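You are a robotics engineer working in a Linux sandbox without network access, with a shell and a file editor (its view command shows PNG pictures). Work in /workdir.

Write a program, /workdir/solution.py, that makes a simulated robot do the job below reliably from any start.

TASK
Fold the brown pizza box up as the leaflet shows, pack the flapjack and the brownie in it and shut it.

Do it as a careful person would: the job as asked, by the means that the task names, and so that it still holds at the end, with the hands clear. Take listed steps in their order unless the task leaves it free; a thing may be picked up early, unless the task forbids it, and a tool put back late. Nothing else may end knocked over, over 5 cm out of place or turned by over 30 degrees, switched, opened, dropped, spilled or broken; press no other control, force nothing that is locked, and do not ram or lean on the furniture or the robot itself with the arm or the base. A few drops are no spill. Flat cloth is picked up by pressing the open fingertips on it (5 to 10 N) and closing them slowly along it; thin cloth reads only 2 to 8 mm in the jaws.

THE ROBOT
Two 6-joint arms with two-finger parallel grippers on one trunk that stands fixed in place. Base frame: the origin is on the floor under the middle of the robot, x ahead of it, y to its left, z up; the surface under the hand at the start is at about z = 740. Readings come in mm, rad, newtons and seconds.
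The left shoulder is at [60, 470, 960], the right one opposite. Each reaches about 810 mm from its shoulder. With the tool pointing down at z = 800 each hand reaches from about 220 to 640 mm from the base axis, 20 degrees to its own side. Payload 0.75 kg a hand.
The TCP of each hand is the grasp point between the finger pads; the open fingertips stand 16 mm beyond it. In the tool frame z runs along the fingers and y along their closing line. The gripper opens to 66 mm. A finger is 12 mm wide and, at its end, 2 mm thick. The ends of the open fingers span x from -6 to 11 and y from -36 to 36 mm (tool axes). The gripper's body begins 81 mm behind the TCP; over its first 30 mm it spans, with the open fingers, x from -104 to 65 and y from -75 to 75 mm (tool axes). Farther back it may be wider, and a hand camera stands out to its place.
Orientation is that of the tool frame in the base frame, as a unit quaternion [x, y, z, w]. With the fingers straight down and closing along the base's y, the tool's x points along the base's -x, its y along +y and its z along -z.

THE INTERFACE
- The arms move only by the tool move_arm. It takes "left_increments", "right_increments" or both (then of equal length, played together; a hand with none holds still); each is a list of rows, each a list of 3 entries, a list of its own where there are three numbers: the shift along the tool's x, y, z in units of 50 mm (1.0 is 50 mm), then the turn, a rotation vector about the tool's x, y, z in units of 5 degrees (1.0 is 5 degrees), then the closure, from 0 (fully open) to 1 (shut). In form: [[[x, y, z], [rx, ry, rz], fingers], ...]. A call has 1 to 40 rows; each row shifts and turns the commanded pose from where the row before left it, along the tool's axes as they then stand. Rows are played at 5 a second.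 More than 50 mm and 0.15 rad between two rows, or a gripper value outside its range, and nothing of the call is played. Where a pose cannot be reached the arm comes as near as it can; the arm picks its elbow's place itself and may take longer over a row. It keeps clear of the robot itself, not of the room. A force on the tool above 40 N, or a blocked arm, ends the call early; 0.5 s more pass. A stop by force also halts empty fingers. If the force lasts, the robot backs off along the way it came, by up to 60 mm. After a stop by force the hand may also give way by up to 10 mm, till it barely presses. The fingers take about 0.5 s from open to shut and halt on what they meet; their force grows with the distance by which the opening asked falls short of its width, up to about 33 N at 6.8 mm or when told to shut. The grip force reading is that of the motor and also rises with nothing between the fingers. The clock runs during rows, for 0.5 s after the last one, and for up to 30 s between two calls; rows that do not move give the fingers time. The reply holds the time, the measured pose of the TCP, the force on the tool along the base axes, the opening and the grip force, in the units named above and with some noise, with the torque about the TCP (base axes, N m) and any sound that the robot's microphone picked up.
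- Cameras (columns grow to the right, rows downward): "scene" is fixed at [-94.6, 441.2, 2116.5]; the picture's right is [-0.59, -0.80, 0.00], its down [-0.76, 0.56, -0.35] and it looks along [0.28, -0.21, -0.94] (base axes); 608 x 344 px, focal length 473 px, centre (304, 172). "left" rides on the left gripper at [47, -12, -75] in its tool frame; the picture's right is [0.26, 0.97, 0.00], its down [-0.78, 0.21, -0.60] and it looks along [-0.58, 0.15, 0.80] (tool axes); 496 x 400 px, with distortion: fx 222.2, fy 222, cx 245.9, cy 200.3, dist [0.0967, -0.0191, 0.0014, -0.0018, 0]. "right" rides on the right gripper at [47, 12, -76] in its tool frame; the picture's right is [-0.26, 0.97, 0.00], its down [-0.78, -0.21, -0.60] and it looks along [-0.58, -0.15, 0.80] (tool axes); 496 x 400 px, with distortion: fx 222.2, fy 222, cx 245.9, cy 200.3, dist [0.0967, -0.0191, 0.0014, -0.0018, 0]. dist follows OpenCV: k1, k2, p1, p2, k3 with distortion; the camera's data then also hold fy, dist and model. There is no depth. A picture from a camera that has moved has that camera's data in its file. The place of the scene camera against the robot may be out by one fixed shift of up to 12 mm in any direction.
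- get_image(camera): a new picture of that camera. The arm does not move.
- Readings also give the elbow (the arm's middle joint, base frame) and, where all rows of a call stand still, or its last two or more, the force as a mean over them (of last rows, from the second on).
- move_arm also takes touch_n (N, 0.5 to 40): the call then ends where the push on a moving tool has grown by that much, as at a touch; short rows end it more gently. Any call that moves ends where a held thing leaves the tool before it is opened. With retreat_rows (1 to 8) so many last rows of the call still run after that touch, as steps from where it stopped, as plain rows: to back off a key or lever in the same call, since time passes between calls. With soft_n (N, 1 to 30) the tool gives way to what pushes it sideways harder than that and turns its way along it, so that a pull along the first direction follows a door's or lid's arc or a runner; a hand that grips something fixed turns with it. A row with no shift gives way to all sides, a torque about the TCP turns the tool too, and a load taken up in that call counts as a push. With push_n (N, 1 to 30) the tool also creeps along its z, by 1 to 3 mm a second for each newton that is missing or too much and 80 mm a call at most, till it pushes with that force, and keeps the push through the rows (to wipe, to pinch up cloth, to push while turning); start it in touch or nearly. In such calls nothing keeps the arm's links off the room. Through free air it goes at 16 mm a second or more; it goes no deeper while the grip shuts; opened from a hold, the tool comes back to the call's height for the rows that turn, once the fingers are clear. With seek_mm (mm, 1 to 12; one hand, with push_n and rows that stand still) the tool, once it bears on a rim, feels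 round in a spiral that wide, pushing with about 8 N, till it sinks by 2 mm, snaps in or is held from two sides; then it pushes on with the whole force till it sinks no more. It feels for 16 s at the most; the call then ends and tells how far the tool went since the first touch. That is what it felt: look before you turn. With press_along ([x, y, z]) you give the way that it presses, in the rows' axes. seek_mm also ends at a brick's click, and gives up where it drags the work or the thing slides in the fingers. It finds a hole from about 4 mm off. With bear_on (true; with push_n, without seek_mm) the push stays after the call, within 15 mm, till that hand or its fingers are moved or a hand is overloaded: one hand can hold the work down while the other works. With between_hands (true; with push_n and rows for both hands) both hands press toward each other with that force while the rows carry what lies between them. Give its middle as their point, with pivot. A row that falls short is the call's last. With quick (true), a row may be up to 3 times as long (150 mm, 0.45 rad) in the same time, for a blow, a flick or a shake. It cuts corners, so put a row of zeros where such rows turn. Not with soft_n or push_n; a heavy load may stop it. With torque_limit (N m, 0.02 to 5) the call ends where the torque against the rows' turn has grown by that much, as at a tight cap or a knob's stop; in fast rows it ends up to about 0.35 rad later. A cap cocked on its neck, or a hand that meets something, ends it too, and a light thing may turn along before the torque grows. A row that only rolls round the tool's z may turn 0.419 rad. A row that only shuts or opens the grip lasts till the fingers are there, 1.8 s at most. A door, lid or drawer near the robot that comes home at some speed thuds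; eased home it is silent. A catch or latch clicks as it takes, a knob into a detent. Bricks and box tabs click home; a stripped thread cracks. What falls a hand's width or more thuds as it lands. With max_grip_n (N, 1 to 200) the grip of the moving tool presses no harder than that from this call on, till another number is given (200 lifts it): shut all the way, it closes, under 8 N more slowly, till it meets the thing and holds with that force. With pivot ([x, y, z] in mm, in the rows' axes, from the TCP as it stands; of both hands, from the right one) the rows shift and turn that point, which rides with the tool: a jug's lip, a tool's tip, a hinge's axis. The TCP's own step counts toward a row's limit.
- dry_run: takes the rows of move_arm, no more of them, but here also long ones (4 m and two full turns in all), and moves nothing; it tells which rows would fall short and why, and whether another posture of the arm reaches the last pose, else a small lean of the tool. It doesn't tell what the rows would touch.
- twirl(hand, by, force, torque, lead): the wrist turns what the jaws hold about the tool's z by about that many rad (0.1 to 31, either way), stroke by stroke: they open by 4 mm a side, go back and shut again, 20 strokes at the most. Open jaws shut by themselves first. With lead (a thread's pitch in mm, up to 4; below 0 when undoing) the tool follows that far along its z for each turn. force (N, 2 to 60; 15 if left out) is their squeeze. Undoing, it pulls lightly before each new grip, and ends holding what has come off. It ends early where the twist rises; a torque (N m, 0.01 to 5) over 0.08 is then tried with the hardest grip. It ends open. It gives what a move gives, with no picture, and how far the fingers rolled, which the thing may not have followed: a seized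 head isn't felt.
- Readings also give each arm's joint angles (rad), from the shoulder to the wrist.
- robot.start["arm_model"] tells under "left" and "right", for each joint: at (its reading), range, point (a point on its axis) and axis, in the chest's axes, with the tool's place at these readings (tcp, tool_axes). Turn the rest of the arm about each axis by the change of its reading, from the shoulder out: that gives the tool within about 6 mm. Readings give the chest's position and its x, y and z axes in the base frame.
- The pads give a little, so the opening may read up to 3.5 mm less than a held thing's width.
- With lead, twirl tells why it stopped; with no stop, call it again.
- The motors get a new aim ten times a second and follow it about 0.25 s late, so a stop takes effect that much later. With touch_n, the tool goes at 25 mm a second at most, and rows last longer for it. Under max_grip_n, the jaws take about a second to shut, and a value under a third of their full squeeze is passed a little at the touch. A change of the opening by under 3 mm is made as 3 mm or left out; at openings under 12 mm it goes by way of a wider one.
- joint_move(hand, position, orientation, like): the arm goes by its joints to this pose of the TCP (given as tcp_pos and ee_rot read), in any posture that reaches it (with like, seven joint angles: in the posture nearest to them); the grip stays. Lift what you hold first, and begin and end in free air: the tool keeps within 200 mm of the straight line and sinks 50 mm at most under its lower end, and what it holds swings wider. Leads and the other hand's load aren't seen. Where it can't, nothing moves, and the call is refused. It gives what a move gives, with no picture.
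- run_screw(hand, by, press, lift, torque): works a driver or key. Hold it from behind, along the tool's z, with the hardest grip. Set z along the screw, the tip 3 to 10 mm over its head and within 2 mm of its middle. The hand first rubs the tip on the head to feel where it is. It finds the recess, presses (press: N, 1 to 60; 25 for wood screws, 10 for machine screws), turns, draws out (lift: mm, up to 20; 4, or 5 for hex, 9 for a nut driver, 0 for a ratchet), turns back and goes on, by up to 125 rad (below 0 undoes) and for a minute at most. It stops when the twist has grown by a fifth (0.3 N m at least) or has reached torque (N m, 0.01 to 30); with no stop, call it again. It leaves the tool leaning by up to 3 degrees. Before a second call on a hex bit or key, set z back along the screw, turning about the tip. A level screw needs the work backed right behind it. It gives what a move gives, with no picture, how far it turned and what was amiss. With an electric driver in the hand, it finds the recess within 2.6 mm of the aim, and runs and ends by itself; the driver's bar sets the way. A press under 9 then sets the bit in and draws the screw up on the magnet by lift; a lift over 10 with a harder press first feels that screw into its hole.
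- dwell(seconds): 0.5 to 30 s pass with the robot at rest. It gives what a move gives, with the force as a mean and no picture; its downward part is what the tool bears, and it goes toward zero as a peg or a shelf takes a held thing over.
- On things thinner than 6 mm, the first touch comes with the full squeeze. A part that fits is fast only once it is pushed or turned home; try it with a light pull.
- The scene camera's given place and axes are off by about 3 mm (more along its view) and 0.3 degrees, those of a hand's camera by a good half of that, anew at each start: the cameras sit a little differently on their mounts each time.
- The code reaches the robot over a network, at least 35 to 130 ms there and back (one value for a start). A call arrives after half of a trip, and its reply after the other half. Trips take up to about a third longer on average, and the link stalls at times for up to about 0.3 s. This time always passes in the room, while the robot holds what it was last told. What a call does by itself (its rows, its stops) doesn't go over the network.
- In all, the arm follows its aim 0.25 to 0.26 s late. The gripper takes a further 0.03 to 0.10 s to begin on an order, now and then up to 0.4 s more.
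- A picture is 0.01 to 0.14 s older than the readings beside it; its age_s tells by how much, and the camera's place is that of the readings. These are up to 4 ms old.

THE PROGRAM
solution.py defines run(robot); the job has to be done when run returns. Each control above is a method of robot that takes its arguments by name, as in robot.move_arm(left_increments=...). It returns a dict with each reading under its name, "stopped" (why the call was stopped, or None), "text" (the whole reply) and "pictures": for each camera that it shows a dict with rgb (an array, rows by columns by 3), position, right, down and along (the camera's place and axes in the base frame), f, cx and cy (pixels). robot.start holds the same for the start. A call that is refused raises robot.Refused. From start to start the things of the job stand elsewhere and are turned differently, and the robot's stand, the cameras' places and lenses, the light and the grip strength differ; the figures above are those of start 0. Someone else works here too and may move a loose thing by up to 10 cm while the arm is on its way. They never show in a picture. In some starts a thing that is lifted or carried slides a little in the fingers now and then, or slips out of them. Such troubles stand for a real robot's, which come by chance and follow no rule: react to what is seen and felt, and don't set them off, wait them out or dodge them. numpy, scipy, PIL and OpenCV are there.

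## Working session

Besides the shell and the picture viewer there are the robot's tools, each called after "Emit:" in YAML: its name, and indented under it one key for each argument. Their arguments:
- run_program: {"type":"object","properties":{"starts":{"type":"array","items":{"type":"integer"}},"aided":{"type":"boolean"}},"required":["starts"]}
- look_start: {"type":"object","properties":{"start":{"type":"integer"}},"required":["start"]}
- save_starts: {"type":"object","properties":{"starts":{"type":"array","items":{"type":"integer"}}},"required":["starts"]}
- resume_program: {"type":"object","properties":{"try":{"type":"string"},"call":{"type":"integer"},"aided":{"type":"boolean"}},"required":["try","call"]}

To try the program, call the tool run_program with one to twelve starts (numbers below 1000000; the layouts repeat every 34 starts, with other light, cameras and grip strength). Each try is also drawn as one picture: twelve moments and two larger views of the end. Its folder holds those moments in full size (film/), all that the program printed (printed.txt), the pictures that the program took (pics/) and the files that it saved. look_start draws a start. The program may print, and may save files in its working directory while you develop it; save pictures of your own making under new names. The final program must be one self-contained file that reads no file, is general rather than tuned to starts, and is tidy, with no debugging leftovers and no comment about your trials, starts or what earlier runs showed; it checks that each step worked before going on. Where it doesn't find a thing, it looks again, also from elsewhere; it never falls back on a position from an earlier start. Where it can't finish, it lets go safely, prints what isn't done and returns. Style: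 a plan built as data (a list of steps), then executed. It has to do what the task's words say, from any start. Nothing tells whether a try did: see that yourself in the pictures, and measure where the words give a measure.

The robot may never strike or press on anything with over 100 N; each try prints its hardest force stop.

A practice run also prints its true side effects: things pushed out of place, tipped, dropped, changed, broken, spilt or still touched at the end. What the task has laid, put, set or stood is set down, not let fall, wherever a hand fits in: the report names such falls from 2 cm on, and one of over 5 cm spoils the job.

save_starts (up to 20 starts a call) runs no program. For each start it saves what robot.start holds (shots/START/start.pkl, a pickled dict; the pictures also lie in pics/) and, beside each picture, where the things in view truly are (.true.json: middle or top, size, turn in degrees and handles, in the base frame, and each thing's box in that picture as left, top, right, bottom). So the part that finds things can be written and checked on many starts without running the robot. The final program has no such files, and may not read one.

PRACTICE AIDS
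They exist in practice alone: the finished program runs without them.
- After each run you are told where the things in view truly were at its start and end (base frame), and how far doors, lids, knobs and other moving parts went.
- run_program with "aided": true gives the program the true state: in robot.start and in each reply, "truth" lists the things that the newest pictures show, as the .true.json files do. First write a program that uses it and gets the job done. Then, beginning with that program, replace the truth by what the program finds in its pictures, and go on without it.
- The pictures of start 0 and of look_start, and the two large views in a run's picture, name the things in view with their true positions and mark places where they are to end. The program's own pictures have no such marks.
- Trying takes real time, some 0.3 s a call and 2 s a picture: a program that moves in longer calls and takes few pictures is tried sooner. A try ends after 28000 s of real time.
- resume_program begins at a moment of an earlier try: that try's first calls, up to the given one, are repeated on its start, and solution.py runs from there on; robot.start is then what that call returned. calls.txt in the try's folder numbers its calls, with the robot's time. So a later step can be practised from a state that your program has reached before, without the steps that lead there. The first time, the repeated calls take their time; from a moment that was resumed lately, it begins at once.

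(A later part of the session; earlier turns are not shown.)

```bash
cd /workdir; cat src/d_vision.py src/e_rig.py
```

```text
# ---------------------------------------------------------------- seeing

LEAFLET_WIDTH, LEAFLET_HEIGHT, LEAFLET_LEAN = 420.0, 265.0, 27.0
TABLE_FRONT, TABLE_BACK, TABLE_END = -450.0, 250.0, 650.0     # the table's edges, from the leaflet's lower edge
CELL = 4.0
MAP_X, MAP_Y = np.arange(-100, 1000, CELL), np.arange(-700, 900, CELL)
MAP = grid(MAP_X, MAP_Y).reshape(len(MAP_X), len(MAP_Y), 2)


class View:
    """A picture and the camera that took it."""

    def __init__(self, picture, arm=None):
        self.lens, self.arm = picture, arm
        self.read_q = arm.solve(arm.seat @ camera_pose(picture) @ inv(arm.mount))[0] if arm else None
        self.rgb = picture['rgb'].astype(np.float32)
        total = self.rgb.sum(2)
        self.brown = cv2.GaussianBlur((self.rgb[..., 0] - self.rgb[..., 2]) / (total + 30), (0, 0), .8)
        self.light = cv2.GaussianBlur(total / 3, (0, 0), .8)
        self.dark = .45 * np.percentile(self.light, 70)

    @property
    def pose(self):
        if self.arm is None:
            return camera_pose(self.lens)
        return self.arm.forward(self.read_q + self.arm.offset) @ self.arm.camera

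    def project(self, points, pose):
        d = apply(inv(pose), points)
        depth = np.maximum(d[..., 2], 1)
        x, y = d[..., 0] / depth, d[..., 1] / depth
        k1, k2, p1, p2, _ = self.lens.get('dist', [0] * 5)
        r2 = np.minimum(x * x + y * y, 3)
        radial, near = 1 + k1 * r2 + k2 * r2 * r2, r2 < 3
        x, y = (x * radial + near * (2 * p1 * x * y + p2 * (r2 + 2 * x * x)),
                y * radial + near * (2 * p2 * x * y + p1 * (r2 + 2 * y * y)))
        f, fy = self.lens['f'], self.lens.get('fy', self.lens['f'])
        return np.stack([x * f + self.lens['cx'], y * fy + self.lens['cy']], -1).clip(-3e4, 3e4)

    def in_the_open(self, points):
        """Which points the robot's plate does not hide."""
        eye = self.pose[:3, 3]
        crossing = points[..., 0] + (eye[0] - points[..., 0]) * (PLATE_TOP - 15 - TABLE) / max(eye[2] - TABLE, 120)
        return crossing > PLATE_FRONT - 10

    def silhouette(self, shape, state, pose):
        mask = np.zeros(self.light.shape, np.uint8)
        for part, border in zip(shape.parts(state), shape.border):
            for z in np.linspace(0, shape.thickness, 2 + int(shape.thickness / 4)):
                corners = self.project(apply(part, with_column(border, z)), pose)
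                cv2.fillPoly(mask, [np.round(corners * 16).astype(np.int32)], 1, shift=4)
        return mask

    def agreement(self, shape, states, pose):
        """For each state of a thing, the brown pixels that it covers less the grey ones."""
        masks, lit = np.array([self.silhouette(shape, state, pose) for state in states]), self.light > self.dark
        level = (np.median(self.brown[lit & masks.any(0)]) + np.percentile(self.brown[lit], 15)) / 2
        return (masks * lit * vote(self.brown, level, .03)).sum((1, 2))

    def from_above(self, image, height=0.0):
        """The image laid out on the map of the table; not a number where it shows nothing."""
        points = with_column(MAP.reshape(-1, 2), TABLE + height)
        pixels = self.project(points, self.pose)
        pixels[~self.in_the_open(points)] = -9
        pixels = pixels.reshape(MAP.shape).astype(np.float32)
        return cv2.remap(image, pixels, None, cv2.INTER_LINEAR, borderValue=[np.nan] * 3)


def sample(image, pixels, outside=np.nan):
    return ndimage.map_coordinates(image, [pixels[..., 1], pixels[..., 0]], output=float, order=1, cval=outside)


def match_outline(view, shape, state, pose, reach):
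    """Look for the step from brown to grey across the shape's silhouette, up to so many pixels off.

    Gives the points of the rim that ought to show, their panels, the way outward in the picture,
    and the pixels where the step was found (not a number where none was).
    """
    parts = shape.parts(state)[shape.owner]

    def world(points, z):
        return apply(parts, with_column(points, z)[:, None])[:, 0]

    def pixels(points, z):
        return view.project(world(points, z), pose)

    middle = pixels(shape.rim, shape.thickness / 2)
    along = pixels(shape.rim + shape.normal[:, ::-1] * [-1, 1], shape.thickness / 2) - middle
    outward = unit(along[:, ::-1] * [-1, 1])
    facing = ((pixels(shape.rim + shape.normal, shape.thickness / 2) - middle) * outward).sum(1)
    outward *= np.sign(facing)[:, None]
    height = shape.thickness * (((pixels(shape.rim, shape.thickness) - middle) * outward).sum(1) > 0)
    at = pixels(shape.rim, height)
    covered = view.silhouette(shape, state, pose)
    shows = (abs(facing) > .12 * norm(along, axis=1)) & view.in_the_open(world(shape.rim, 0))
    for step in (2, 4):
        shows &= sample(covered, at + step * outward, 1) < .3
    shows &= (sample(view.light, at + 3 * outward, 0) > view.dark) & (sample(view.light, at - 3 * outward, 0) > 0)
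    at, outward = at[shows], outward[shows]

    steps = np.arange(-reach - 3, reach + 3.1, .5)
    line = at[:, None] + outward[:, None] * steps[:, None]
    brown, light = sample(view.brown, line), sample(view.light, line)
    clear = (brown[:, :-12] - brown[:, 12:] > .06) & (light[:, 12:] > view.dark)
    slope = np.where(clear, brown[:, 4:-8] - brown[:, 8:-4], 0)
    best, each = slope.argmax(1).clip(1, slope.shape[1] - 2), np.arange(len(at))
    before, peak, after = (slope[each, best + k] for k in (-1, 0, 1))
    found = (peak > .025) & (peak >= np.maximum(before, after))
    off = steps[6:-6][best] + .25 * (before - after) / np.minimum(before - 2 * peak + after, -1e-9)
    target = at + outward * np.where(found, off, np.nan)[:, None]
    return with_column(shape.rim, height)[shows], shape.owner[shows], outward, target


@dataclass
class Fit:
    state: np.ndarray
    cov: np.ndarray
    camera: np.ndarray
    camera_cov: np.ndarray
    due: int                           # points of the rim that ought to lie on an edge in the picture
    hits: int                          # those that do

    @property
    def share(self):
        return self.hits / max(self.due, 1)


def fit_outline(view, shape, state, cov, camera_spread, reaches):
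    """The state of a thing and the pose of the camera that best explain its silhouette in a picture."""
    size, pose = len(state), view.pose
    start = np.r_[state, np.zeros(6)]
    prior = np.diag(np.r_[np.zeros(size), np.asarray(camera_spread, float) ** -2])
    prior[:size, :size] = inv(cov)
    x, information, misses = start.copy(), prior, np.zeros(0)
    for reach in reaches:
        points, owner, outward, target = match_outline(view, shape, x[:size], pose @ from_vector(x[size:]), reach)
        found = np.isfinite(target[:, 0])
        misses = np.full(len(found), np.inf)
        if found.sum() < 8:
            break
        noise = max(.8, reach / 3)
        for _ in range(3):
            trials = x + .01 * np.vstack([np.zeros(len(x)), np.eye(len(x))])
            world = apply(shape.parts(trials[:, :size])[:, owner[found]], points[found, None])[..., 0, :]
            cameras = pose @ np.array([from_vector(v) for v in trials[:, size:]])
            errors = ((view.project(world, cameras) - target[found]) * outward[found]).sum(-1)
            slopes = (errors[1:] - errors[0]) / .01
            weights = 1 / (1 + (errors[0] / max(.6, reach / 5)) ** 2) / noise ** 2
            information = prior + (slopes * weights) @ slopes.T
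            x -= np.linalg.solve(information, slopes @ (weights * errors[0]) + prior @ (x - start))
        misses[found] = abs(errors[0])
    cov = inv(information)
    return Fit(x[:size], cov[:size, :size], pose @ from_vector(x[size:]), cov[size:, size:], len(misses),
               int((misses < 1.3).sum()))


def table_map(views, height=0.0):
    """Colours on the map, as multiples of the table's own; not a number where no picture shows anything."""
    layers = [np.full(MAP.shape[:2] + (3,), np.nan)]
    for view in views:
        brown, light, rgb = (view.from_above(image, height) for image in (view.brown, view.light, view.rgb))
        lit = (light > view.dark) & (norm(MAP - [400, 100], axis=-1) < 450)
        if lit.sum() > 300:
            grey = np.percentile(brown[lit], 20)
            shown = (light > view.dark) | (brown > grey + .1)
            layers.append(np.where(shown[..., None], rgb / np.median(rgb[lit & (brown <= grey + .01)], 0), np.nan))
    layers = np.sort(layers, 0)
    count = np.isfinite(layers).sum(0, keepdims=True)
    return sum(np.take_along_axis(layers, k, 0)[0] for k in (count // 2, (count - 1) // 2)) / 2


def brownness(colours):
    return (colours[..., 0] - colours[..., 2]) / colours.sum(-1)


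def vote(values, level, width):
    """From -1 well below the level to 1 well above it, and 0 where nothing is known."""
    return np.nan_to_num(np.clip((values - level) / width, -1, 1)).astype(np.float32)


def best_places(evidence, stencil, yaws, count, spacing):
    """The places (score, x, y, yaw) where a stencil, given for each yaw, agrees best with a map."""
    scores = np.array([cv2.filter2D(evidence, -1, stencil(yaw), borderType=cv2.BORDER_CONSTANT) for yaw in yaws])
    places = []
    for _ in range(count):
        k, i, j = np.unravel_index(scores.argmax(), scores.shape)
        places.append((scores[k, i, j], MAP_X[i], MAP_Y[j], yaws[k]))
        alike = abs(wrap(yaws - yaws[k])) < spacing[1]
        scores[alike[:, None, None] & (norm(MAP - MAP[i, j], axis=-1) < spacing[0])] = -np.inf
    return places


def footprint_stencil(shape, angles, fringe):
    """Weights that add up to 1 over the shape as seen from above, and to -1 over a fringe round it."""
    def stencil(yaw):
        parts = shape.parts(shape.state(angles, (0, 0, yaw)))
        borders = [apply(p, with_column(b, 0))[:, 1::-1] / CELL for p, b in zip(parts, shape.border)]
        half = int(max(abs(b).max() for b in borders) + fringe / CELL + 2)
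        inside = np.zeros((2 * half + 1,) * 2, np.uint8)
        for border in borders:
            cv2.fillPoly(inside, [np.round((border + half) * 16).astype(np.int32)], 1, shift=4)
        around = (ndimage.distance_transform_edt(1 - inside) <= fringe / CELL) & (inside == 0)
        return (inside / inside.sum() - around / around.sum()).astype(np.float32)
    return stencil


WIDE = (30, 30, 20, 12, 8, 5, 3, 3)
NARROW = (10, 10, 6, 4, 3, 3)
SCENE = [7, 7, 7, .3, .3, .3]          # how far a camera's pose may be out: the scene's,
LOOSE = [12, 12, 12, 4, 4, 4]          # a hand's before its arm is calibrated,
TIGHT = [1, 1, 1, .2, .2, .2]          # and after


def find_box(views, angles, yaws, hand_spread):
    """The box, folded by these angles, or None. The first view is the scene's."""
    evidence = vote(brownness(table_map(views)), .09, .03)
    best, most = None, 60
    for _, *place in best_places(evidence, footprint_stencil(BOX, angles, 40), yaws, 4, (60, 40)):
        box, score = Thing(BOX, place), 0
        box.expect_place(place, 25, 6)
        box.expect_angles({name: angle for name, angle in angles.items() if angle}, 3)
        for view in views:
            fit = fit_outline(view, BOX, box.state, box.cov, *((hand_spread, WIDE) if view.arm else (SCENE, NARROW)))
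            score += fit.hits * fit.share ** 2
            if fit.hits > 25 and fit.share > .45:
                box.state, box.cov = fit.state, fit.cov
        if score > most:
            best, most = box, score
    return best


def find_leaflet(colours):
    """A frame at the middle of the leaflet's lower edge, or None."""
    def stencil(yaw):
        cells = grid(*[np.arange(-70, 71) * CELL] * 2)
        deep, along = (cells @ turn('z', yaw)[:2, :2]).T
        within = abs(along) < LEAFLET_WIDTH / 2
        paper = within & (deep > 0) & (deep < 14)
        front = within & (deep < 0) & (deep > -24)
        ends = ~within & (abs(along) < LEAFLET_WIDTH / 2 + 50) & (abs(deep) < 14)
        return (paper / paper.sum() - (front / front.sum() + ends / ends.sum()) / 2).reshape(141, 141).astype(np.float32)

    score, *place = best_places(vote(colours[..., 2], 1.25, .2), stencil, np.arange(-90, 91, 1.5), 1, (0, 0))[0]
    return on_table(*place) if score > 1 else None


def find_bars(views, room, count):
    """Up to so many bars that lie on the table outside the box."""
    cells = with_column(MAP.reshape(-1, 2), TABLE)
    deep, along, _ = apply(inv(room.leaflet), cells).T
    hidden = (deep > -5) & (abs(along) < LEAFLET_WIDTH / 2 + deep / 3) | (room.support(cells) < -25)
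    hidden |= apart(with_column(cells, 0), room.box.balls() * [1, 1, 0, 1] + [0, 0, TABLE, 0]) < 16
    evidence = vote(brownness(table_map(views, BAR.thickness / 2)), .075, .03)
    evidence[hidden.reshape(evidence.shape)] = -1
    bars = []
    for score, *place in best_places(evidence, footprint_stencil(BAR, {}, 16), np.arange(-90, 90, 6.), count, (50, 181)):
        bar = Thing(BAR, place)
        bar.expect_place(place, 8, 6)
        if score > .8 and sum(track(view, bar) for view in views if view.arm):
            bars.append(bar)
    return bars


def track(view, thing, reaches=NARROW):
    """Correct the belief about a thing by a picture. Tells whether the picture shows it where it was thought to be."""
    fit = fit_outline(view, thing.shape, thing.state, thing.cov, TIGHT, reaches)
    if fit.hits < 20 or fit.share < .55:
        return False
    thing.state, thing.cov = fit.state, fit.cov
    return True


def calibrate(arms, views, blank):
    """Find the joint offsets and camera mounts that make all hand views agree on one flat blank. Tells whether they do."""
    joints, camera, seat = [1, .4, .55, 3, 1.8, 3], [1.3, 1.3, 3, .15, .15, .15], [4.5, 4.5, 1.5, .25, .25]
    spread = np.r_[np.tile(joints + camera + seat, 2), 30, 30, 6]
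    place = blank.state[:3].copy()
    x = np.zeros(len(spread))

    def adopt(x):
        for arm, part in zip(arms, x[:-3].reshape(2, -1)):
            arm.offset, arm.camera = part[:6].copy(), arm.mount @ from_vector(part[6:12])
            arm.seat = shift(*arm.shoulder) @ from_vector(np.r_[part[12:], 0]) @ shift(*-arm.shoulder)
        blank.expect_place(place + x[-3:], .01, .001)

    def misfits(x):
        adopt(x)
        return np.concatenate([x / spread] + [weight @ to_vector(inv(blank.pose @ seen) @ view.pose)
                                              for view, seen, weight in sights])

    for reaches in (WIDE, WIDE[2:], NARROW):
        adopt(x)
        sights = []
        for view in views:
            fit = fit_outline(view, BOX, blank.state, blank.cov, [20, 20, 20, 5, 5, 5], reaches)
            if fit.hits > 40 and fit.share > .55:
                cov = fit.camera_cov + np.diag([.4] * 3 + [.1] * 3) ** 2
                sights.append((view, inv(blank.pose) @ fit.camera, np.linalg.cholesky(inv(cov)).T))
        result = optimize.least_squares(misfits, x, loss='soft_l1', f_scale=2, x_scale=spread)
        x = result.x
    adopt(x)
    agree = [view.arm for view in views if fit_outline(view, BOX, blank.state, blank.cov, TIGHT, (3, 3)).share > .6]
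    return len(agree) >= .75 * len(views) and all(agree.count(arm) >= 4 for arm in arms)


# ---------------------------------------------------------------- the room and moving about in it


class Room:
    """Where everything is."""

    def __init__(self, shoulders):
        self.shoulders = np.array(shoulders)
        self.leaflet = None            # a frame at the middle of its lower edge, x toward the wall
        self.box, self.bars = None, []

    def clearance(self, balls, low=False):
        """The gap between each ball and the robot's mount, the leaflet and the wall. Low ones pass under the plate."""
        x, y, z, r = np.moveaxis(balls, -1, 0)
        aside = np.hypot(x - self.shoulders[0, 0], abs(y) - abs(self.shoulders[0, 1]))
        gap = np.minimum(np.maximum(x - PLATE_FRONT, z - PLATE_TOP), np.maximum(aside - 95, z - self.shoulders[0, 2] - 50))
        gap = np.where(low, np.hypot(x, y) - PLATE_FRONT, gap)
        if self.leaflet is None:
            return np.minimum(gap, z - TABLE - LEAFLET_HEIGHT - 10) - r
        deep, along, high = np.moveaxis(apply(inv(self.leaflet), balls[..., :3]), -1, 0)
        board = np.maximum(high * sin(LEAFLET_LEAN) - deep * cos(LEAFLET_LEAN),
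                           np.maximum(abs(along) - LEAFLET_WIDTH / 2, high - LEAFLET_HEIGHT))
        return np.minimum(gap, np.minimum(board - 10, TABLE_BACK - deep)) - r

    def support(self, points):
        """How far inside the table's edges these points lie."""
        deep, along, _ = np.moveaxis(apply(inv(self.leaflet), points), -1, 0)
        return np.minimum(np.minimum(deep - TABLE_FRONT, TABLE_BACK - deep), TABLE_END - abs(along))

    def loose_balls(self, but=None):
        return np.vstack([[0, 0, 0, 0]] + [thing.balls() for thing in [self.box] + self.bars if thing not in (None, but)])


def search_way(start, target, clear):
    """Postures from start to target with clear ways between them, found by growing branches from both ends; or None."""
    random, trees = np.random.default_rng(0), ([[start]], [[target]])
    for k in range(1200):
        own, other = trees[k % 2], trees[1 - k % 2]
        aim = np.clip((start + target) / 2 + random.normal(size=6) * [30, 30, 35, 50, 25, 70], *LIMITS)
        branch = min(own, key=lambda branch: norm(branch[-1] - aim))
        new = branch[-1] + 25 * unit(aim - branch[-1])
        if clear(branch[-1], new):
            own.append(branch + [new])
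            near = min(other, key=lambda branch: norm(branch[-1] - new))
            if clear(new, near[-1]):
                rest = (own[-1] + near[::-1])[::1 - k % 2 * 2]
                stops = [rest.pop(0)]
                while rest:
                    farthest = next((n for n in range(len(rest) - 1, 0, -1) if clear(stops[-1], rest[n])), 0)
                    stops, rest = stops + [rest[farthest]], rest[farthest + 1:]
                return stops
    return None


class Rig:
    """Both arms, their cameras and the room."""

    def __init__(self, robot):
        self.robot = robot
        self.arms = [Arm(name, robot.start) for name in ('left', 'right')]
        self.room = Room([arm.shoulder for arm in self.arms])
        self.heard = ''

    def other(self, arm):
        return self.arms[arm is self.arms[0]]

    def take(self, reply):
        for arm in self.arms:
            arm.read(reply)
            if reply['stopped']:
                arm.sent = arm.read_tip @ inv(TIP)
        self.heard += ''.join(line for line in reply['text'].splitlines() if line.startswith('heard'))
        return reply['stopped']

    def play(self, aims, **options):
        """Lead the arms through their lists of aims, together. Where fingers only lose touch, they carry on."""
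        count, done, stops = max(map(len, aims.values())), 0, 0
        aims = {arm: own + [arm.aim(arm.goal)] * (count - len(own)) for arm, own in aims.items()}
        while done < count:
            rows, served = {arm.name + '_increments': [] for arm in aims}, []
            while done < count:
                parts = max(len(between(arm.sent, own[done][0], 48, 8.3)) for arm, own in aims.items())
                if len(served) + parts > 40:
                    break
                for arm, own in aims.items():
                    rows[arm.name + '_increments'] += arm.rows(*own[done], parts)
                served, done = served + [done] * parts, done + 1
            stopped = self.take(self.robot.move_arm(**rows, **options))
            if stopped:
                if 'held thing left' not in stopped or stops > 5:
                    raise Trouble(stopped)
                row = re.search(r'row (\d+)', stopped)
                done, stops = served[min(int(row[1]), len(served)) - 1 if row else -1], stops + 1

    def go(self, arm, ways, within=np.eye(4), **options):
        self.play({arm: arm.aims([way.within(within) for way in ways])}, **options)

    def wait(self, seconds):
        self.take(self.robot.dwell(seconds=seconds))

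    def look(self, arm=None):
        name = arm.name if arm else 'scene'
        return View(self.robot.get_image(camera=name)['pictures'][name], arm)

    def room_for(self, arm, q, gap, bar=None, grip=None):
        """How near the arm, and the bar that it holds in that grip, come to anything at each of these postures."""
        balls, other = arm.balls(q, gap), self.other(arm)
        if bar:
            balls = np.concatenate([placed(arm.forward(q) @ inv(grip), BAR_BALLS), balls], -2)
        near = apart(balls, other.balls(other.q, other.gap)) - 10
        outer = balls[..., :-UPPER_ARM_BALLS, :]
        things = np.minimum(apart(outer, self.room.loose_balls(bar)), outer[..., 2] - outer[..., 3] - TABLE)
        return np.minimum(near.min(-1), np.minimum(things, self.room.clearance(outer)).min(-1))

    def route(self, arm, start, target, gap, *load):
        """A clear way in joint space from one posture to another, or None."""
        def raised(q, by):
            up, slack = arm.solve(shift(z=by) @ arm.forward(q))
            return up if slack > 0 else q - [0, by / 12, 0, 0, 0, 0]

        def through(stops):
            return np.vstack([arm.swing(a, b) for a, b in zip(stops, stops[1:])])

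        def clear(*stops):
            path = through(stops)
            return arm.slack(path).min() > slack and self.room_for(arm, path, gap, *load).min() >= needed

        needed = min(20, self.room_for(arm, np.array([start, target]), gap, *load).min() - 3)
        slack = min(0, arm.slack(start), arm.slack(target)) - 6
        middles = [raised((start + target) / 2, height) for height in (25, 60, 140)]
        options = [[]] + [[middle] for middle in middles] + [[raised(start, h), raised(target, h)] for h in (50, 120)]
        options += [[raised(start, h), via, raised(target, h)] for via in (middles[-1], self.home(arm)) for h in (0, 80)]
        for vias in options:
            if clear(start, *vias, target):
                return through([start, *vias, target])
        needed = min(needed, 12)
        stops = search_way(start, target, clear)
        return stops and through(stops)

    def travel(self, arm, target, gap=None, *load):
        """Bring a hand through free air to a posture."""
        arm.gap = arm.gap if gap is None else gap
        path = self.route(arm, arm.goal, target, arm.gap, *load)
        if path is None:
            raise Trouble(f'no clear way for the {arm.name} hand')
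        self.play({arm: [arm.aim(q) for q in path]})
        arm.sync()

    def travel_to(self, arm, pose, gap=None, *load):
        q, slack = arm.solve(pose)
        if slack < -10:
            raise Trouble(f'the {arm.name} hand cannot reach')
        self.travel(arm, q, gap, *load)

    @staticmethod
    def home(arm):
        return np.array([-10 * arm.side, -25, 95, 0, 85, 0])

    def go_home(self, arm):
        if abs(arm.goal - self.home(arm)).max() > 5:
            self.travel(arm, self.home(arm))

    def withdraw(self):
        """Let go, draw the fingers back the way they point, and take both arms home."""
        for arm in sorted(self.arms, key=lambda arm: -arm.tip[2, 3]):
            arm.goal, arm.load = arm.q, np.zeros(3)
            if self.room_for(arm, arm.q[None], arm.width)[0] < 15 or arm.width > arm.gap + 1:
                gap = OPEN if arm.width > 6 else 24 * (arm.width > 1)
                for back in (shift(z=25) @ arm.tip @ shift(z=-65), shift(z=70) @ arm.tip, arm.tip @ shift(z=-40)):
                    if arm.solve(back)[1] > -8:
                        self.go(arm, [Way(arm.tip, gap, rest=2), Way(back, gap, pace=12)], max_grip_n=FULL_GRIP)
                        break
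        for arm in sorted(self.arms, key=lambda arm: -arm.tip[2, 3]):
            self.go_home(arm)

    def confirm(self, arm, thing):
        """Correct a thing's place by what the hand's camera shows of it now."""
        thing.loosen(4, 1.5)
        fit = fit_outline(self.look(arm), thing.shape, thing.state, thing.cov, TIGHT, NARROW)
        if fit.due >= 20:
            if fit.share < .45:
                raise Trouble('a thing is not where it was')
            thing.state, thing.cov = fit.state, fit.cov

    def look_over(self, target, aside=(0, 0), height=340):
        """A view of the target from as nearly above it, or above a point beside it, as a hand can get."""
        options = []
        for arm in self.arms:
            q = self.viewpoints(arm, target, [height, height + 70], [0, 10, 20, 32, 45])
            off = norm((arm.forward(q) @ arm.camera)[:, :2, 3] - target[:2] - aside, axis=1)
            options += zip(off + norm(q - arm.goal, axis=1) / 3, itertools.repeat(arm), q)
        if not options:
            raise Trouble('no place to look from')
        _, arm, q = min(options, key=lambda option: option[0])
        self.go_home(self.other(arm))
        self.travel(arm, q, OPEN)
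        view = self.look(arm)
        self.go_home(arm)
        return view

    def viewpoints(self, arm, target, distances, tilts):
        """Free postures in which the hand's camera has the target in view, clear of the fingers."""
        azimuth, tilt, roll, distance = grid(range(0, 360, 30), tilts, range(0, 360, 30), distances).T
        cameras = shift(*target) @ pointing(azimuth, tilt, roll) @ shift(z=-distance) @ turn('x', -14)
        q, slack = arm.solve(cameras @ inv(arm.camera))
        q = q[slack > 10]
        return q[self.room_for(arm, q, OPEN) > 25] if len(q) else q
```

```bash
cd /workdir; cat src/f_roles.py src/h_plan.py src/i_look.py
```

```text
# ---------------------------------------------------------------- sharing a step out between the hands

ENOUGH = 25.0                          # room to spare beyond this counts no more
UP = np.array([0, 0, 1.])


@dataclass
class Role:
    """One manner in which a hand can do its part of a step: named beats, each a list of waypoints."""
    beats: dict                        # in the box's frame
    cost: float = 0
    elsewhere: dict = field(default_factory=dict)      # beats in the base frame


class Part:
    """All roles for one part of a step, boiled down to key poses."""

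    def __init__(self, roles, course, touched):
        obstacles = raised_balls(course, without=touched)
        self.roles = list(roles)
        self.keys, last = [], None     # (beat, index)
        for beat, ways in self.roles[0].beats.items():
            for k, way in enumerate(ways):
                if last is None or k == len(ways) - 1 or norm(to_vector(inv(last) @ way.pose)) > 30:
                    self.keys.append((beat, k))
                    last = way.pose
        self.gaps = [self.roles[0].beats[beat][k].gap for beat, k in self.keys]
        ways = [[role.beats[beat][k] for beat, k in self.keys] for role in self.roles]
        balls = placed(np.array([[way.pose for way in row] for row in ways]), np.array(list(map(hand_balls, self.gaps))))
        poses = np.array([[shift(*np.divide(way.load, STIFFNESS)) @ way.pose for way in row] for row in ways])
        room = np.minimum(apart(balls, obstacles).min((1, 2)) + (6 if touched else -3),
                          (balls @ [0, 0, 1, -1])[..., UPPER_HAND].min((1, 2)))
        fit = room > 0
        self.roles = [role for role, good in zip(self.roles, fit) if good]
        self.poses, self.balls, self.room = poses[fit], balls[fit], np.minimum(2 * room[fit], ENOUGH)
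        self.costs = np.array([role.cost for role in self.roles])

    def fitness(self, arm, room, pose):
        """For each role, its postures and how much the arm has to spare in it with the box at that pose."""
        q, slack = arm.solve(pose @ self.poses)
        spare = np.minimum(slack.min(1), self.room)
        spare[abs(np.diff(q, axis=1)).max((1, 2)) > 120] = -1
        able = spare > 0
        if able.any():
            near = room.clearance(placed(pose, self.balls[able].reshape(-1, 4))).reshape(able.sum(), -1)
            spare[able] = np.minimum(spare[able], near.min(1))
        return q, spare

    def moments(self, other, order):
        """Pairs of own and other keys: the one hand moves while the other stands where it last stopped."""
        times = [[order.index(beat) for beat, _ in part.keys] for part in (self, other)]
        pairs = [(i, np.searchsorted(times[1], t) - 1) for i, t in enumerate(times[0]) if times[1][0] < t < times[1][-1]]
        pairs += [(np.searchsorted(times[0], t) - 1, j) for j, t in enumerate(times[1]) if times[0][0] < t < times[0][-1]]
        return pairs


@dataclass
class Cast:
    """Which arm takes the leading role, and the roles of the other arm."""
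    spare: float
    arm: Arm
    roles: list


class Casting:
    """Finds the best cast of a step for any place of the box."""

    def __init__(self, rig, step, angles):
        self.rig = rig
        leading, *helping = step.parts(angles)
        course = [angles | change for change in step.course]
        self.lead = Part(leading, course, step.touched)
        self.helps = [Part(roles, course, touched) for roles, touched in helping]
        self.moments = [self.lead.moments(part, step.order) for part in self.helps]
        self.between = [np.min([[apart(part.balls[:, j], balls[i]).min(1) for balls in self.lead.balls]
                                for i, j in moments], 0) - 10 for part, moments in zip(self.helps, self.moments)]
        low = self.lead.balls.reshape(-1, 4)
        self.floor = np.vstack([low[low[:, 2] - low[:, 3] < BAR.thickness + 4], floor_balls(course)])
        self.reach = {arm: np.array([self.reach_elsewhere(arm, role) for role in self.lead.roles]) for arm in rig.arms}

    def reach_elsewhere(self, arm, role):
        poses = np.array([way.pose for ways in role.elsewhere.values() for way in ways]).reshape(-1, 4, 4)
        room = self.rig.room.clearance(placed(poses, hand_balls(OPEN)))
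        return min(arm.solve(poses)[1].min(initial=ENOUGH), room.min(initial=ENOUGH))

    def best(self, place):
        pose, room, best = on_table(*place), self.rig.room, Cast(0, None, [])
        for arm in self.rig.arms:
            q, spare = self.lead.fitness(arm, room, pose)
            spare = np.minimum(spare, self.reach[arm]) - self.lead.costs
            if spare.max() <= best.spare:
                continue
            helps = [part.fitness(self.rig.other(arm), room, pose) for part in self.helps]
            for k in np.argsort(-spare)[:8]:
                if spare[k] <= best.spare:
                    break
                chosen = [self.partner(n, arm, k, q[k], *fit, best.spare) for n, fit in enumerate(helps)]
                total = min([spare[k]] + [score for score, _ in chosen])
                if total > best.spare:
                    best = Cast(total, arm, [self.lead.roles[k]] + [role for _, role in chosen])
        return best

    def partner(self, n, arm, k, lead_q, q, spare, least):
        """The role for a helping part that goes best with the leading role k, and its score."""
        part, other, best = self.helps[n], self.rig.other(arm), (least, None)
        own, theirs = np.array(self.moments[n]).T
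        bound = np.minimum(spare, self.between[n][k]) - part.costs
        tries = [j for j in np.argsort(-bound)[:12] if bound[j] > least]
        if tries:
            lead = arm.balls(lead_q[own], OPEN)
            for j, balls in zip(tries, other.balls(q[tries][:, theirs], 0)):
                if bound[j] > best[0]:
                    near = min(min(apart(a[ARM], b).min(), apart(b[ARM], a).min()) for a, b in zip(lead, balls))
                    best = max(best, (min(bound[j], near - 15), part.roles[j]), key=lambda pair: pair[0])
        return best


def raised_balls(course, without=()):
    """Balls along the panels that stand up at some time, in the box's frame."""
    balls = np.vstack([BOX.balls(BOX.state(angles), without) for angles in course]) - [0, 0, TABLE, 0]
    return np.vstack([balls[balls[:, 2] > 12], [0, 0, -1e3, 0]])


def floor_balls(course):
    """Balls along the panels that come as low as a bar's top at some time, in the box's frame."""
    balls = np.vstack([BOX.balls(BOX.state(angles)) for angles in course]) - [0, 0, TABLE, 0]
    return balls[balls[:, 2] < BAR.thickness + 8]


class Hand:
    """An arm at work in a role."""

    def __init__(self, rig, arm, role):
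        self.rig, self.arm, self.role = rig, arm, role
        self.frame = rig.room.box.pose

    def come(self, beat, look=True):
        """Go to where the beat begins and take a fresh look at the box from there."""
        box, first = self.rig.room.box, self.role.beats[beat][0]
        self.rig.travel_to(self.arm, box.pose @ first.pose, first.gap)
        if look:
            self.rig.confirm(self.arm, box)
        self.frame = box.pose

    def play(self, beat, braced_by=None):
        self.follow(self.role.beats[beat], braced_by)

    def follow(self, ways, braced_by=None):
        """A hand that holds the box meanwhile leans against the push."""
        aims = {hand.arm: [] for hand in (self, braced_by) if hand}
        for way in ways:
            own = self.arm.aims([way.within(self.frame)])
            aims[self.arm] += own
            if braced_by:
                holder = braced_by.arm
                aims[holder] += holder.brace(np.r_[-.7 * self.arm.load[:2], holder.load[2]], len(own))
        self.rig.play(aims)

    @property
    def lag(self):
        """From where the fingers were meant to be to where they are, in the box's axes."""
        return self.frame[:3, :3].T @ (self.arm.tip - self.arm.forward(self.arm.goal))[:3, 3]

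    def feel(self, beat, direction, braced_by=None):
        """Play a beat that ends against something, and shift the role to where that was met."""
        self.play(beat, braced_by)
        off = self.lag @ direction
        self.frame = self.frame @ shift(*off * direction)
        return off

    def hold_down(self, force, look=True):
        """Press on the box till the arm's own reading shows about that force."""
        self.come('hold', look)
        self.feel('hold', UP)
        way = self.role.beats['hold'][-1]
        for _ in range(3):
            missing = force - self.arm.force[2]
            if abs(missing) > 2:
                way = replace(way, load=way.load - .7 * missing * UP, rest=2)
                self.follow([way])


# ---------------------------------------------------------------- where the box has to lie

SPACING = np.array([20, 30, 8.])       # of the places that are weighed: x, y, yaw
SWING = np.array([1, 1, 4.])           # mm that a change of x, y and yaw counts as
LEAST_SPARE = 2.0
BAR_GAP = 20.0                         # a bar that comes nearer than this to the work is in its way
DRAG_TURN = .06                        # degrees that the flat blank can be turned for each mm that it is dragged


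def thinned(balls, cell):
    return balls[np.unique(np.round(balls[:, :3] / cell), axis=0, return_index=True)[1]]


def box_room(room, course, places, supports=np.zeros((0, 2))):
    """How much room the box has at each of the places, while it goes through these angles."""
    poses = on_table(*places.T)
    spare = room.support(apply(poses, with_column(grid([-66, 66], [-70, 130]), 0))).min(1)
    spare = np.minimum(spare, room.support(apply(poses, with_column(supports, 0))).min(1, initial=np.inf))
    balls = thinned(np.vstack([BOX.balls(BOX.state(angles)) for angles in course]) - [0, 0, TABLE, 0], 16)
    for some in np.array_split(np.flatnonzero(spare > 0), len(places) // 500 + 1):
        world = placed(poses[some], balls)
        spare[some] = np.minimum(spare[some], room.clearance(world, low=balls[:, 2] < 25).min(1))
    return spare


def bar_gap(bar_poses, floor, box_poses):
    """The gap between a bar and some balls that lie in the box's frame, as seen from above."""
    points = apply(inv(box_poses) @ bar_poses, with_column(BAR.border[0], 0))
    return cKDTree(floor[:, :2]).query(points[..., :2])[0].min(-1)


def crowding(bars, floor, places, gap=BAR_GAP):
    """For each bar and each place of the box, whether the bar is in the way of those balls."""
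    return np.array([bar_gap(bar.pose, floor, on_table(*places.T)) < gap for bar in bars], bool).reshape(len(bars), len(places))


def in_the_way(bar, floor, places):
    """Whether those balls come too near the bar at one place of the box, or on its way along several."""
    gaps = bar_gap(bar.pose, floor, on_table(*places.T))
    return gaps.min() < min(BAR_GAP - 6, gaps[0] - 3 if len(places) > 1 else np.inf)


class Stations:
    """Weighs the places on the table for each step, and picks a row of them that takes few moves of the box."""

    def __init__(self, rig):
        self.rig, self.known = rig, {}
        axes = [np.arange(240, 750, SPACING[0]), np.arange(-360, 421, SPACING[1]),
                rig.room.box.state[2] + np.arange(-88, 89, SPACING[2])]
        self.places, self.shape = grid(*axes), tuple(map(len, axes))

    def spare(self, casting, step, angles, places):
        room = box_room(self.rig.room, [angles | change for change in step.course], places, step.supports)
        return np.array([min(spare, casting.best(place).spare) if spare > 0 else 0 for place, spare in zip(places, room)])

    def weighed(self, step, angles):
        """The places that are free before the step, in numbered regions, what each has to spare for the step,
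        and the floor that the step needs."""
        key = step, isinstance(step, Pack) and tuple(np.round(step.bar.state / 10))
            casting, free = Casting(self.rig, step, angles), box_room(self.rig.room, [angles], self.places) > 3
            regions = ndimage.label(free.reshape(self.shape), np.ones((3, 3, 3)))[0].ravel()
            spare = np.zeros(len(free))
            spare[free] = self.spare(casting, step, angles, self.places[free])
            self.known[key] = regions, spare, casting.floor

    def choose(self, steps, moves):
        """A place for each of the steps. The more moves the first has had, the less another is worth."""
        here, angles, bars = self.rig.room.box.state[:3], self.rig.room.box.angles, list(self.rig.room.bars)
        places = np.vstack([self.places, here])
        reached, total, crowded, history = np.array([len(self.places)]), np.zeros(1), np.zeros((len(bars), 1), bool), []
        for step in steps:
            regions, spare, floor = self.weighed(step, angles)
            regions = np.r_[regions, regions[self.nearest_free(regions, here)]]
            staying = reached[-1] == len(self.places)
            spare = np.r_[spare, self.spare(Casting(self.rig, step, angles), step, angles, here[None]) if staying else 0]
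            able = np.flatnonzero(spare >= LEAST_SPARE)
            far = cdist(places[able] * SWING, places[reached] * SWING)
            possible = (regions[able, None] == regions[reached]) & (able[:, None] < len(self.places))
            if not standing_walls(angles):
                turned = abs(places[able, None, 2] - places[reached, 2])
                possible &= turned < SPACING[2] / 2 + DRAG_TURN * cdist(places[able, :2], places[reached, :2])
            moving = np.where(possible, 3 + far / 150 + (0 if history else 2 * moves), np.inf)
            gaps = np.where(able < len(self.places), BAR_GAP + 10, BAR_GAP)
            crowds = crowding(bars, floor, places[able], gaps)
            parking = np.einsum('b,bn,bm->nm', [bar.parking for bar in bars], crowds, ~crowded)
            costs = total + np.where(far < 1e-6, 0, moving) + parking
            if not np.isfinite(costs).any():
                raise Trouble(f'no place on the table to {step.title}')
            history.append((able, costs.argmin(1)))
            crowded = crowded[:, costs.argmin(1)] | crowds
            reached, total = able, costs.min(1) + np.maximum(16 - spare[able], 0) ** 2 / 20
            angles = angles | step.course[-1]
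        k, row = total.argmin(), []
        for able, before in reversed(history):
            row.insert(0, places[able[k]])
            k = before[k]
        return row

    def needs(self, steps, row):
        """In turn, the floor that each move of the box and each step needs, and the box's places meanwhile."""
        place, angles, needs = self.rig.room.box.state[:3], self.rig.room.box.angles, []
        for step, station in zip(steps, row):
            if not np.allclose(place, station):
                needs.append((floor_balls([angles]), self.path(step, angles, place, station)))
            needs.append((self.weighed(step, angles)[2], station[None]))
            place, angles = station, angles | step.course[-1]
        return needs

    def nearest_free(self, regions, place):
        return np.where(regions > 0, norm((self.places - place) * SWING, axis=1), np.inf).argmin()

    def path(self, step, angles, start, end):
        """Places that lead from one place to another, in straight stretches, and round the bars if that can be."""
        room, floor = self.rig.room, floor_balls([angles])
        free = self.places[self.weighed(step, angles)[0] > 0]
        hindrance = 1 + 8 * crowding(room.bars, floor, free).sum(0)
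        a, b = cKDTree(free / SPACING).query_pairs(1.8, output_type='ndarray').T
        lengths = norm((free[a] - free[b]) * SWING, axis=1) * (hindrance[a] + hindrance[b])
        k, last = (norm((free - place) * SWING, axis=1).argmin() for place in (start, end))
        toward, corners = dijkstra(coo_matrix((lengths, (a, b)), (len(free),) * 2), False, last, True)[1], []
        while k >= 0:
            corners.append(free[k])
            k = toward[k]
        corners, path = corners + [end], [start]
        avoided = [bar for bar in room.bars if not crowding([bar], floor, np.array(corners[2:] + [end]), BAR_GAP - 6).any()]
        while corners:
            for k in reversed(range(len(corners))):
                line = np.linspace(path[-1], corners[k], int(norm((corners[k] - path[-1]) * SWING) / 15) + 2)
                spare = box_room(room, [angles], line)
                if spare.min() > min(3, spare[0] - 1) and not any(in_the_way(bar, floor, line) for bar in avoided):
                    break
            path, corners = path + list(line[1:]), corners[k + 1:]


# ---------------------------------------------------------------- keeping track of the things

ASIDE = [(0, 0), (-130, 0), (0, 130), (0, -130)]       # where to look from, one after another
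CLEAR_LEAD = 120                       # pixels by which one guess has to beat the others
WORK_MIDDLE = np.array([400, 100, TABLE])


def varied(postures, count, start):
    """So many postures that differ as much as can be, in a handy order."""
    weight = np.array([2, 2, 2, 1, 1.5, .7])
    chosen = [postures[norm(postures - start, axis=1).argmin()]]
    while len(chosen) < count:
        chosen.append(postures[cdist(postures * weight, np.array(chosen) * weight).min(1).argmax()])
    tours = [[chosen[0], *rest] for rest in itertools.permutations(chosen[1:])]
    return min(tours, key=lambda tour: norm(np.diff(tour, axis=0), axis=1).sum())


def look_around(rig, target, count):
    """Views of the target, so many from each hand."""
    views = []
    for arm in rig.arms:
        for far in range(380, 700, 50):
            postures = rig.viewpoints(arm, target, [far, far + 60], [0, 15, 28, 40, 50])
            if len(postures) > 60:
                break
        for q in varied(postures, count, arm.goal) if len(postures) else []:
            with suppress(Trouble):
                rig.travel(arm, q, OPEN)
                views.append(rig.look(arm))
        rig.go_home(arm)
    return views


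def survey(rig):
    """Find the blank, calibrate both arms on it, and find the leaflet and the bars."""
    room, pictures = rig.room, rig.robot.start['pictures']
    first = [View(pictures['scene'])] + [View(pictures[arm.name], arm) for arm in rig.arms]
    for arm in sorted(rig.arms, key=lambda arm: -arm.tip[2, 3]):
        rig.go_home(arm)
    for attempt in range(3):
        scene = rig.look()
        views = look_around(rig, WORK_MIDDLE, 2) if attempt else first
        room.box = find_box([scene] + views, {}, np.arange(-180, 180, 6.), LOOSE)
        if room.box:
            views = look_around(rig, apply(room.box.pose, np.array([[0, 20, 0]]))[0], 6)
            if calibrate(rig.arms, views, room.box):
                room.leaflet = find_leaflet(table_map([scene] + views))
                if room.leaflet is not None:
                    break
    else:
        raise Trouble('the blank and the leaflet were not both found')
    rig.wait(.5)
    for arm in rig.arms:
        arm.sync()
    room.bars = seek_bars(rig, [scene] + views, 2)


def seek_bars(rig, views, count):
    """So many bars that lie outside the box. Looks along the table till it has them."""
    for along in (-400, -150, 100, 350, None):
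        bars = find_bars(views, rig.room, count)
        if len(bars) == count:
            return bars
        if along is not None:
            views = views + [rig.look_over(apply(rig.room.leaflet, np.array([[-230, along, 0]]))[0], height=400)]
    raise Trouble('a bar was not found')


def seek_box(rig, guesses):
    """Find the box anew, folded as in one of the guesses."""
    box = rig.room.box
    for aside in ASIDE:
        views = [rig.look(), rig.look_over(apply(box.pose, np.array([[0, 60, 0]]))[0], aside, 450)]
        for guess in guesses:
            found = find_box(views, box.angles | guess, box.state[2] + np.arange(-60, 61, 6.), TIGHT)
            if found:
                box.expect_place(found.state[:3], 8, 3)
                return
    raise Trouble('the box was not found')


def inspect(rig, guesses, focus=(0, 0)):
    """Find out by looking where the box lies, which guess about its angles holds, and how large they are.

    Where the pictures do not tell the guesses apart, the first is taken.
    """
    box = rig.room.box
    for attempt in range(2):
        beliefs, scores, seen = [], np.zeros(len(guesses)), False
        scores[0] = CLEAR_LEAD / 2
        for guess in guesses:
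            belief = Thing(BOX, box.state[:3])
            belief.loosen(10, 3)
            belief.expect_angles({name: angle for name, angle in box.angles.items() if abs(angle) > 3}, 3)
            belief.expect_angles(guess, 12)
            beliefs.append(belief)
        for aside in ASIDE[:3]:
            view = rig.look_over(apply(box.pose, np.array([[*focus, 0]]))[0], aside)
            fits = [fit_outline(view, BOX, belief.state, belief.cov, TIGHT, WIDE[2:]) for belief in beliefs]
            if max(fit.share for fit in fits) < .6:
                continue
            for belief, fit in zip(beliefs, fits):
                belief.state, belief.cov = fit.state, fit.cov
            surest = max(fits, key=lambda fit: fit.share)
            scores += view.agreement(BOX, [np.r_[surest.state[:3], fit.state[3:]] for fit in fits], surest.camera)
            best, seen = beliefs[scores.argmax()], True
            rivals = [score for score, belief in zip(scores, beliefs) if abs(belief.state - best.state).max() > 25]
            if scores.max() > max(rivals, default=0) + CLEAR_LEAD:
                break
        if seen:
            box.state, box.cov = best.state, best.cov
            return
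        if attempt == 0:
            seek_box(rig, guesses)
    raise Trouble('the box does not look as it should')
```

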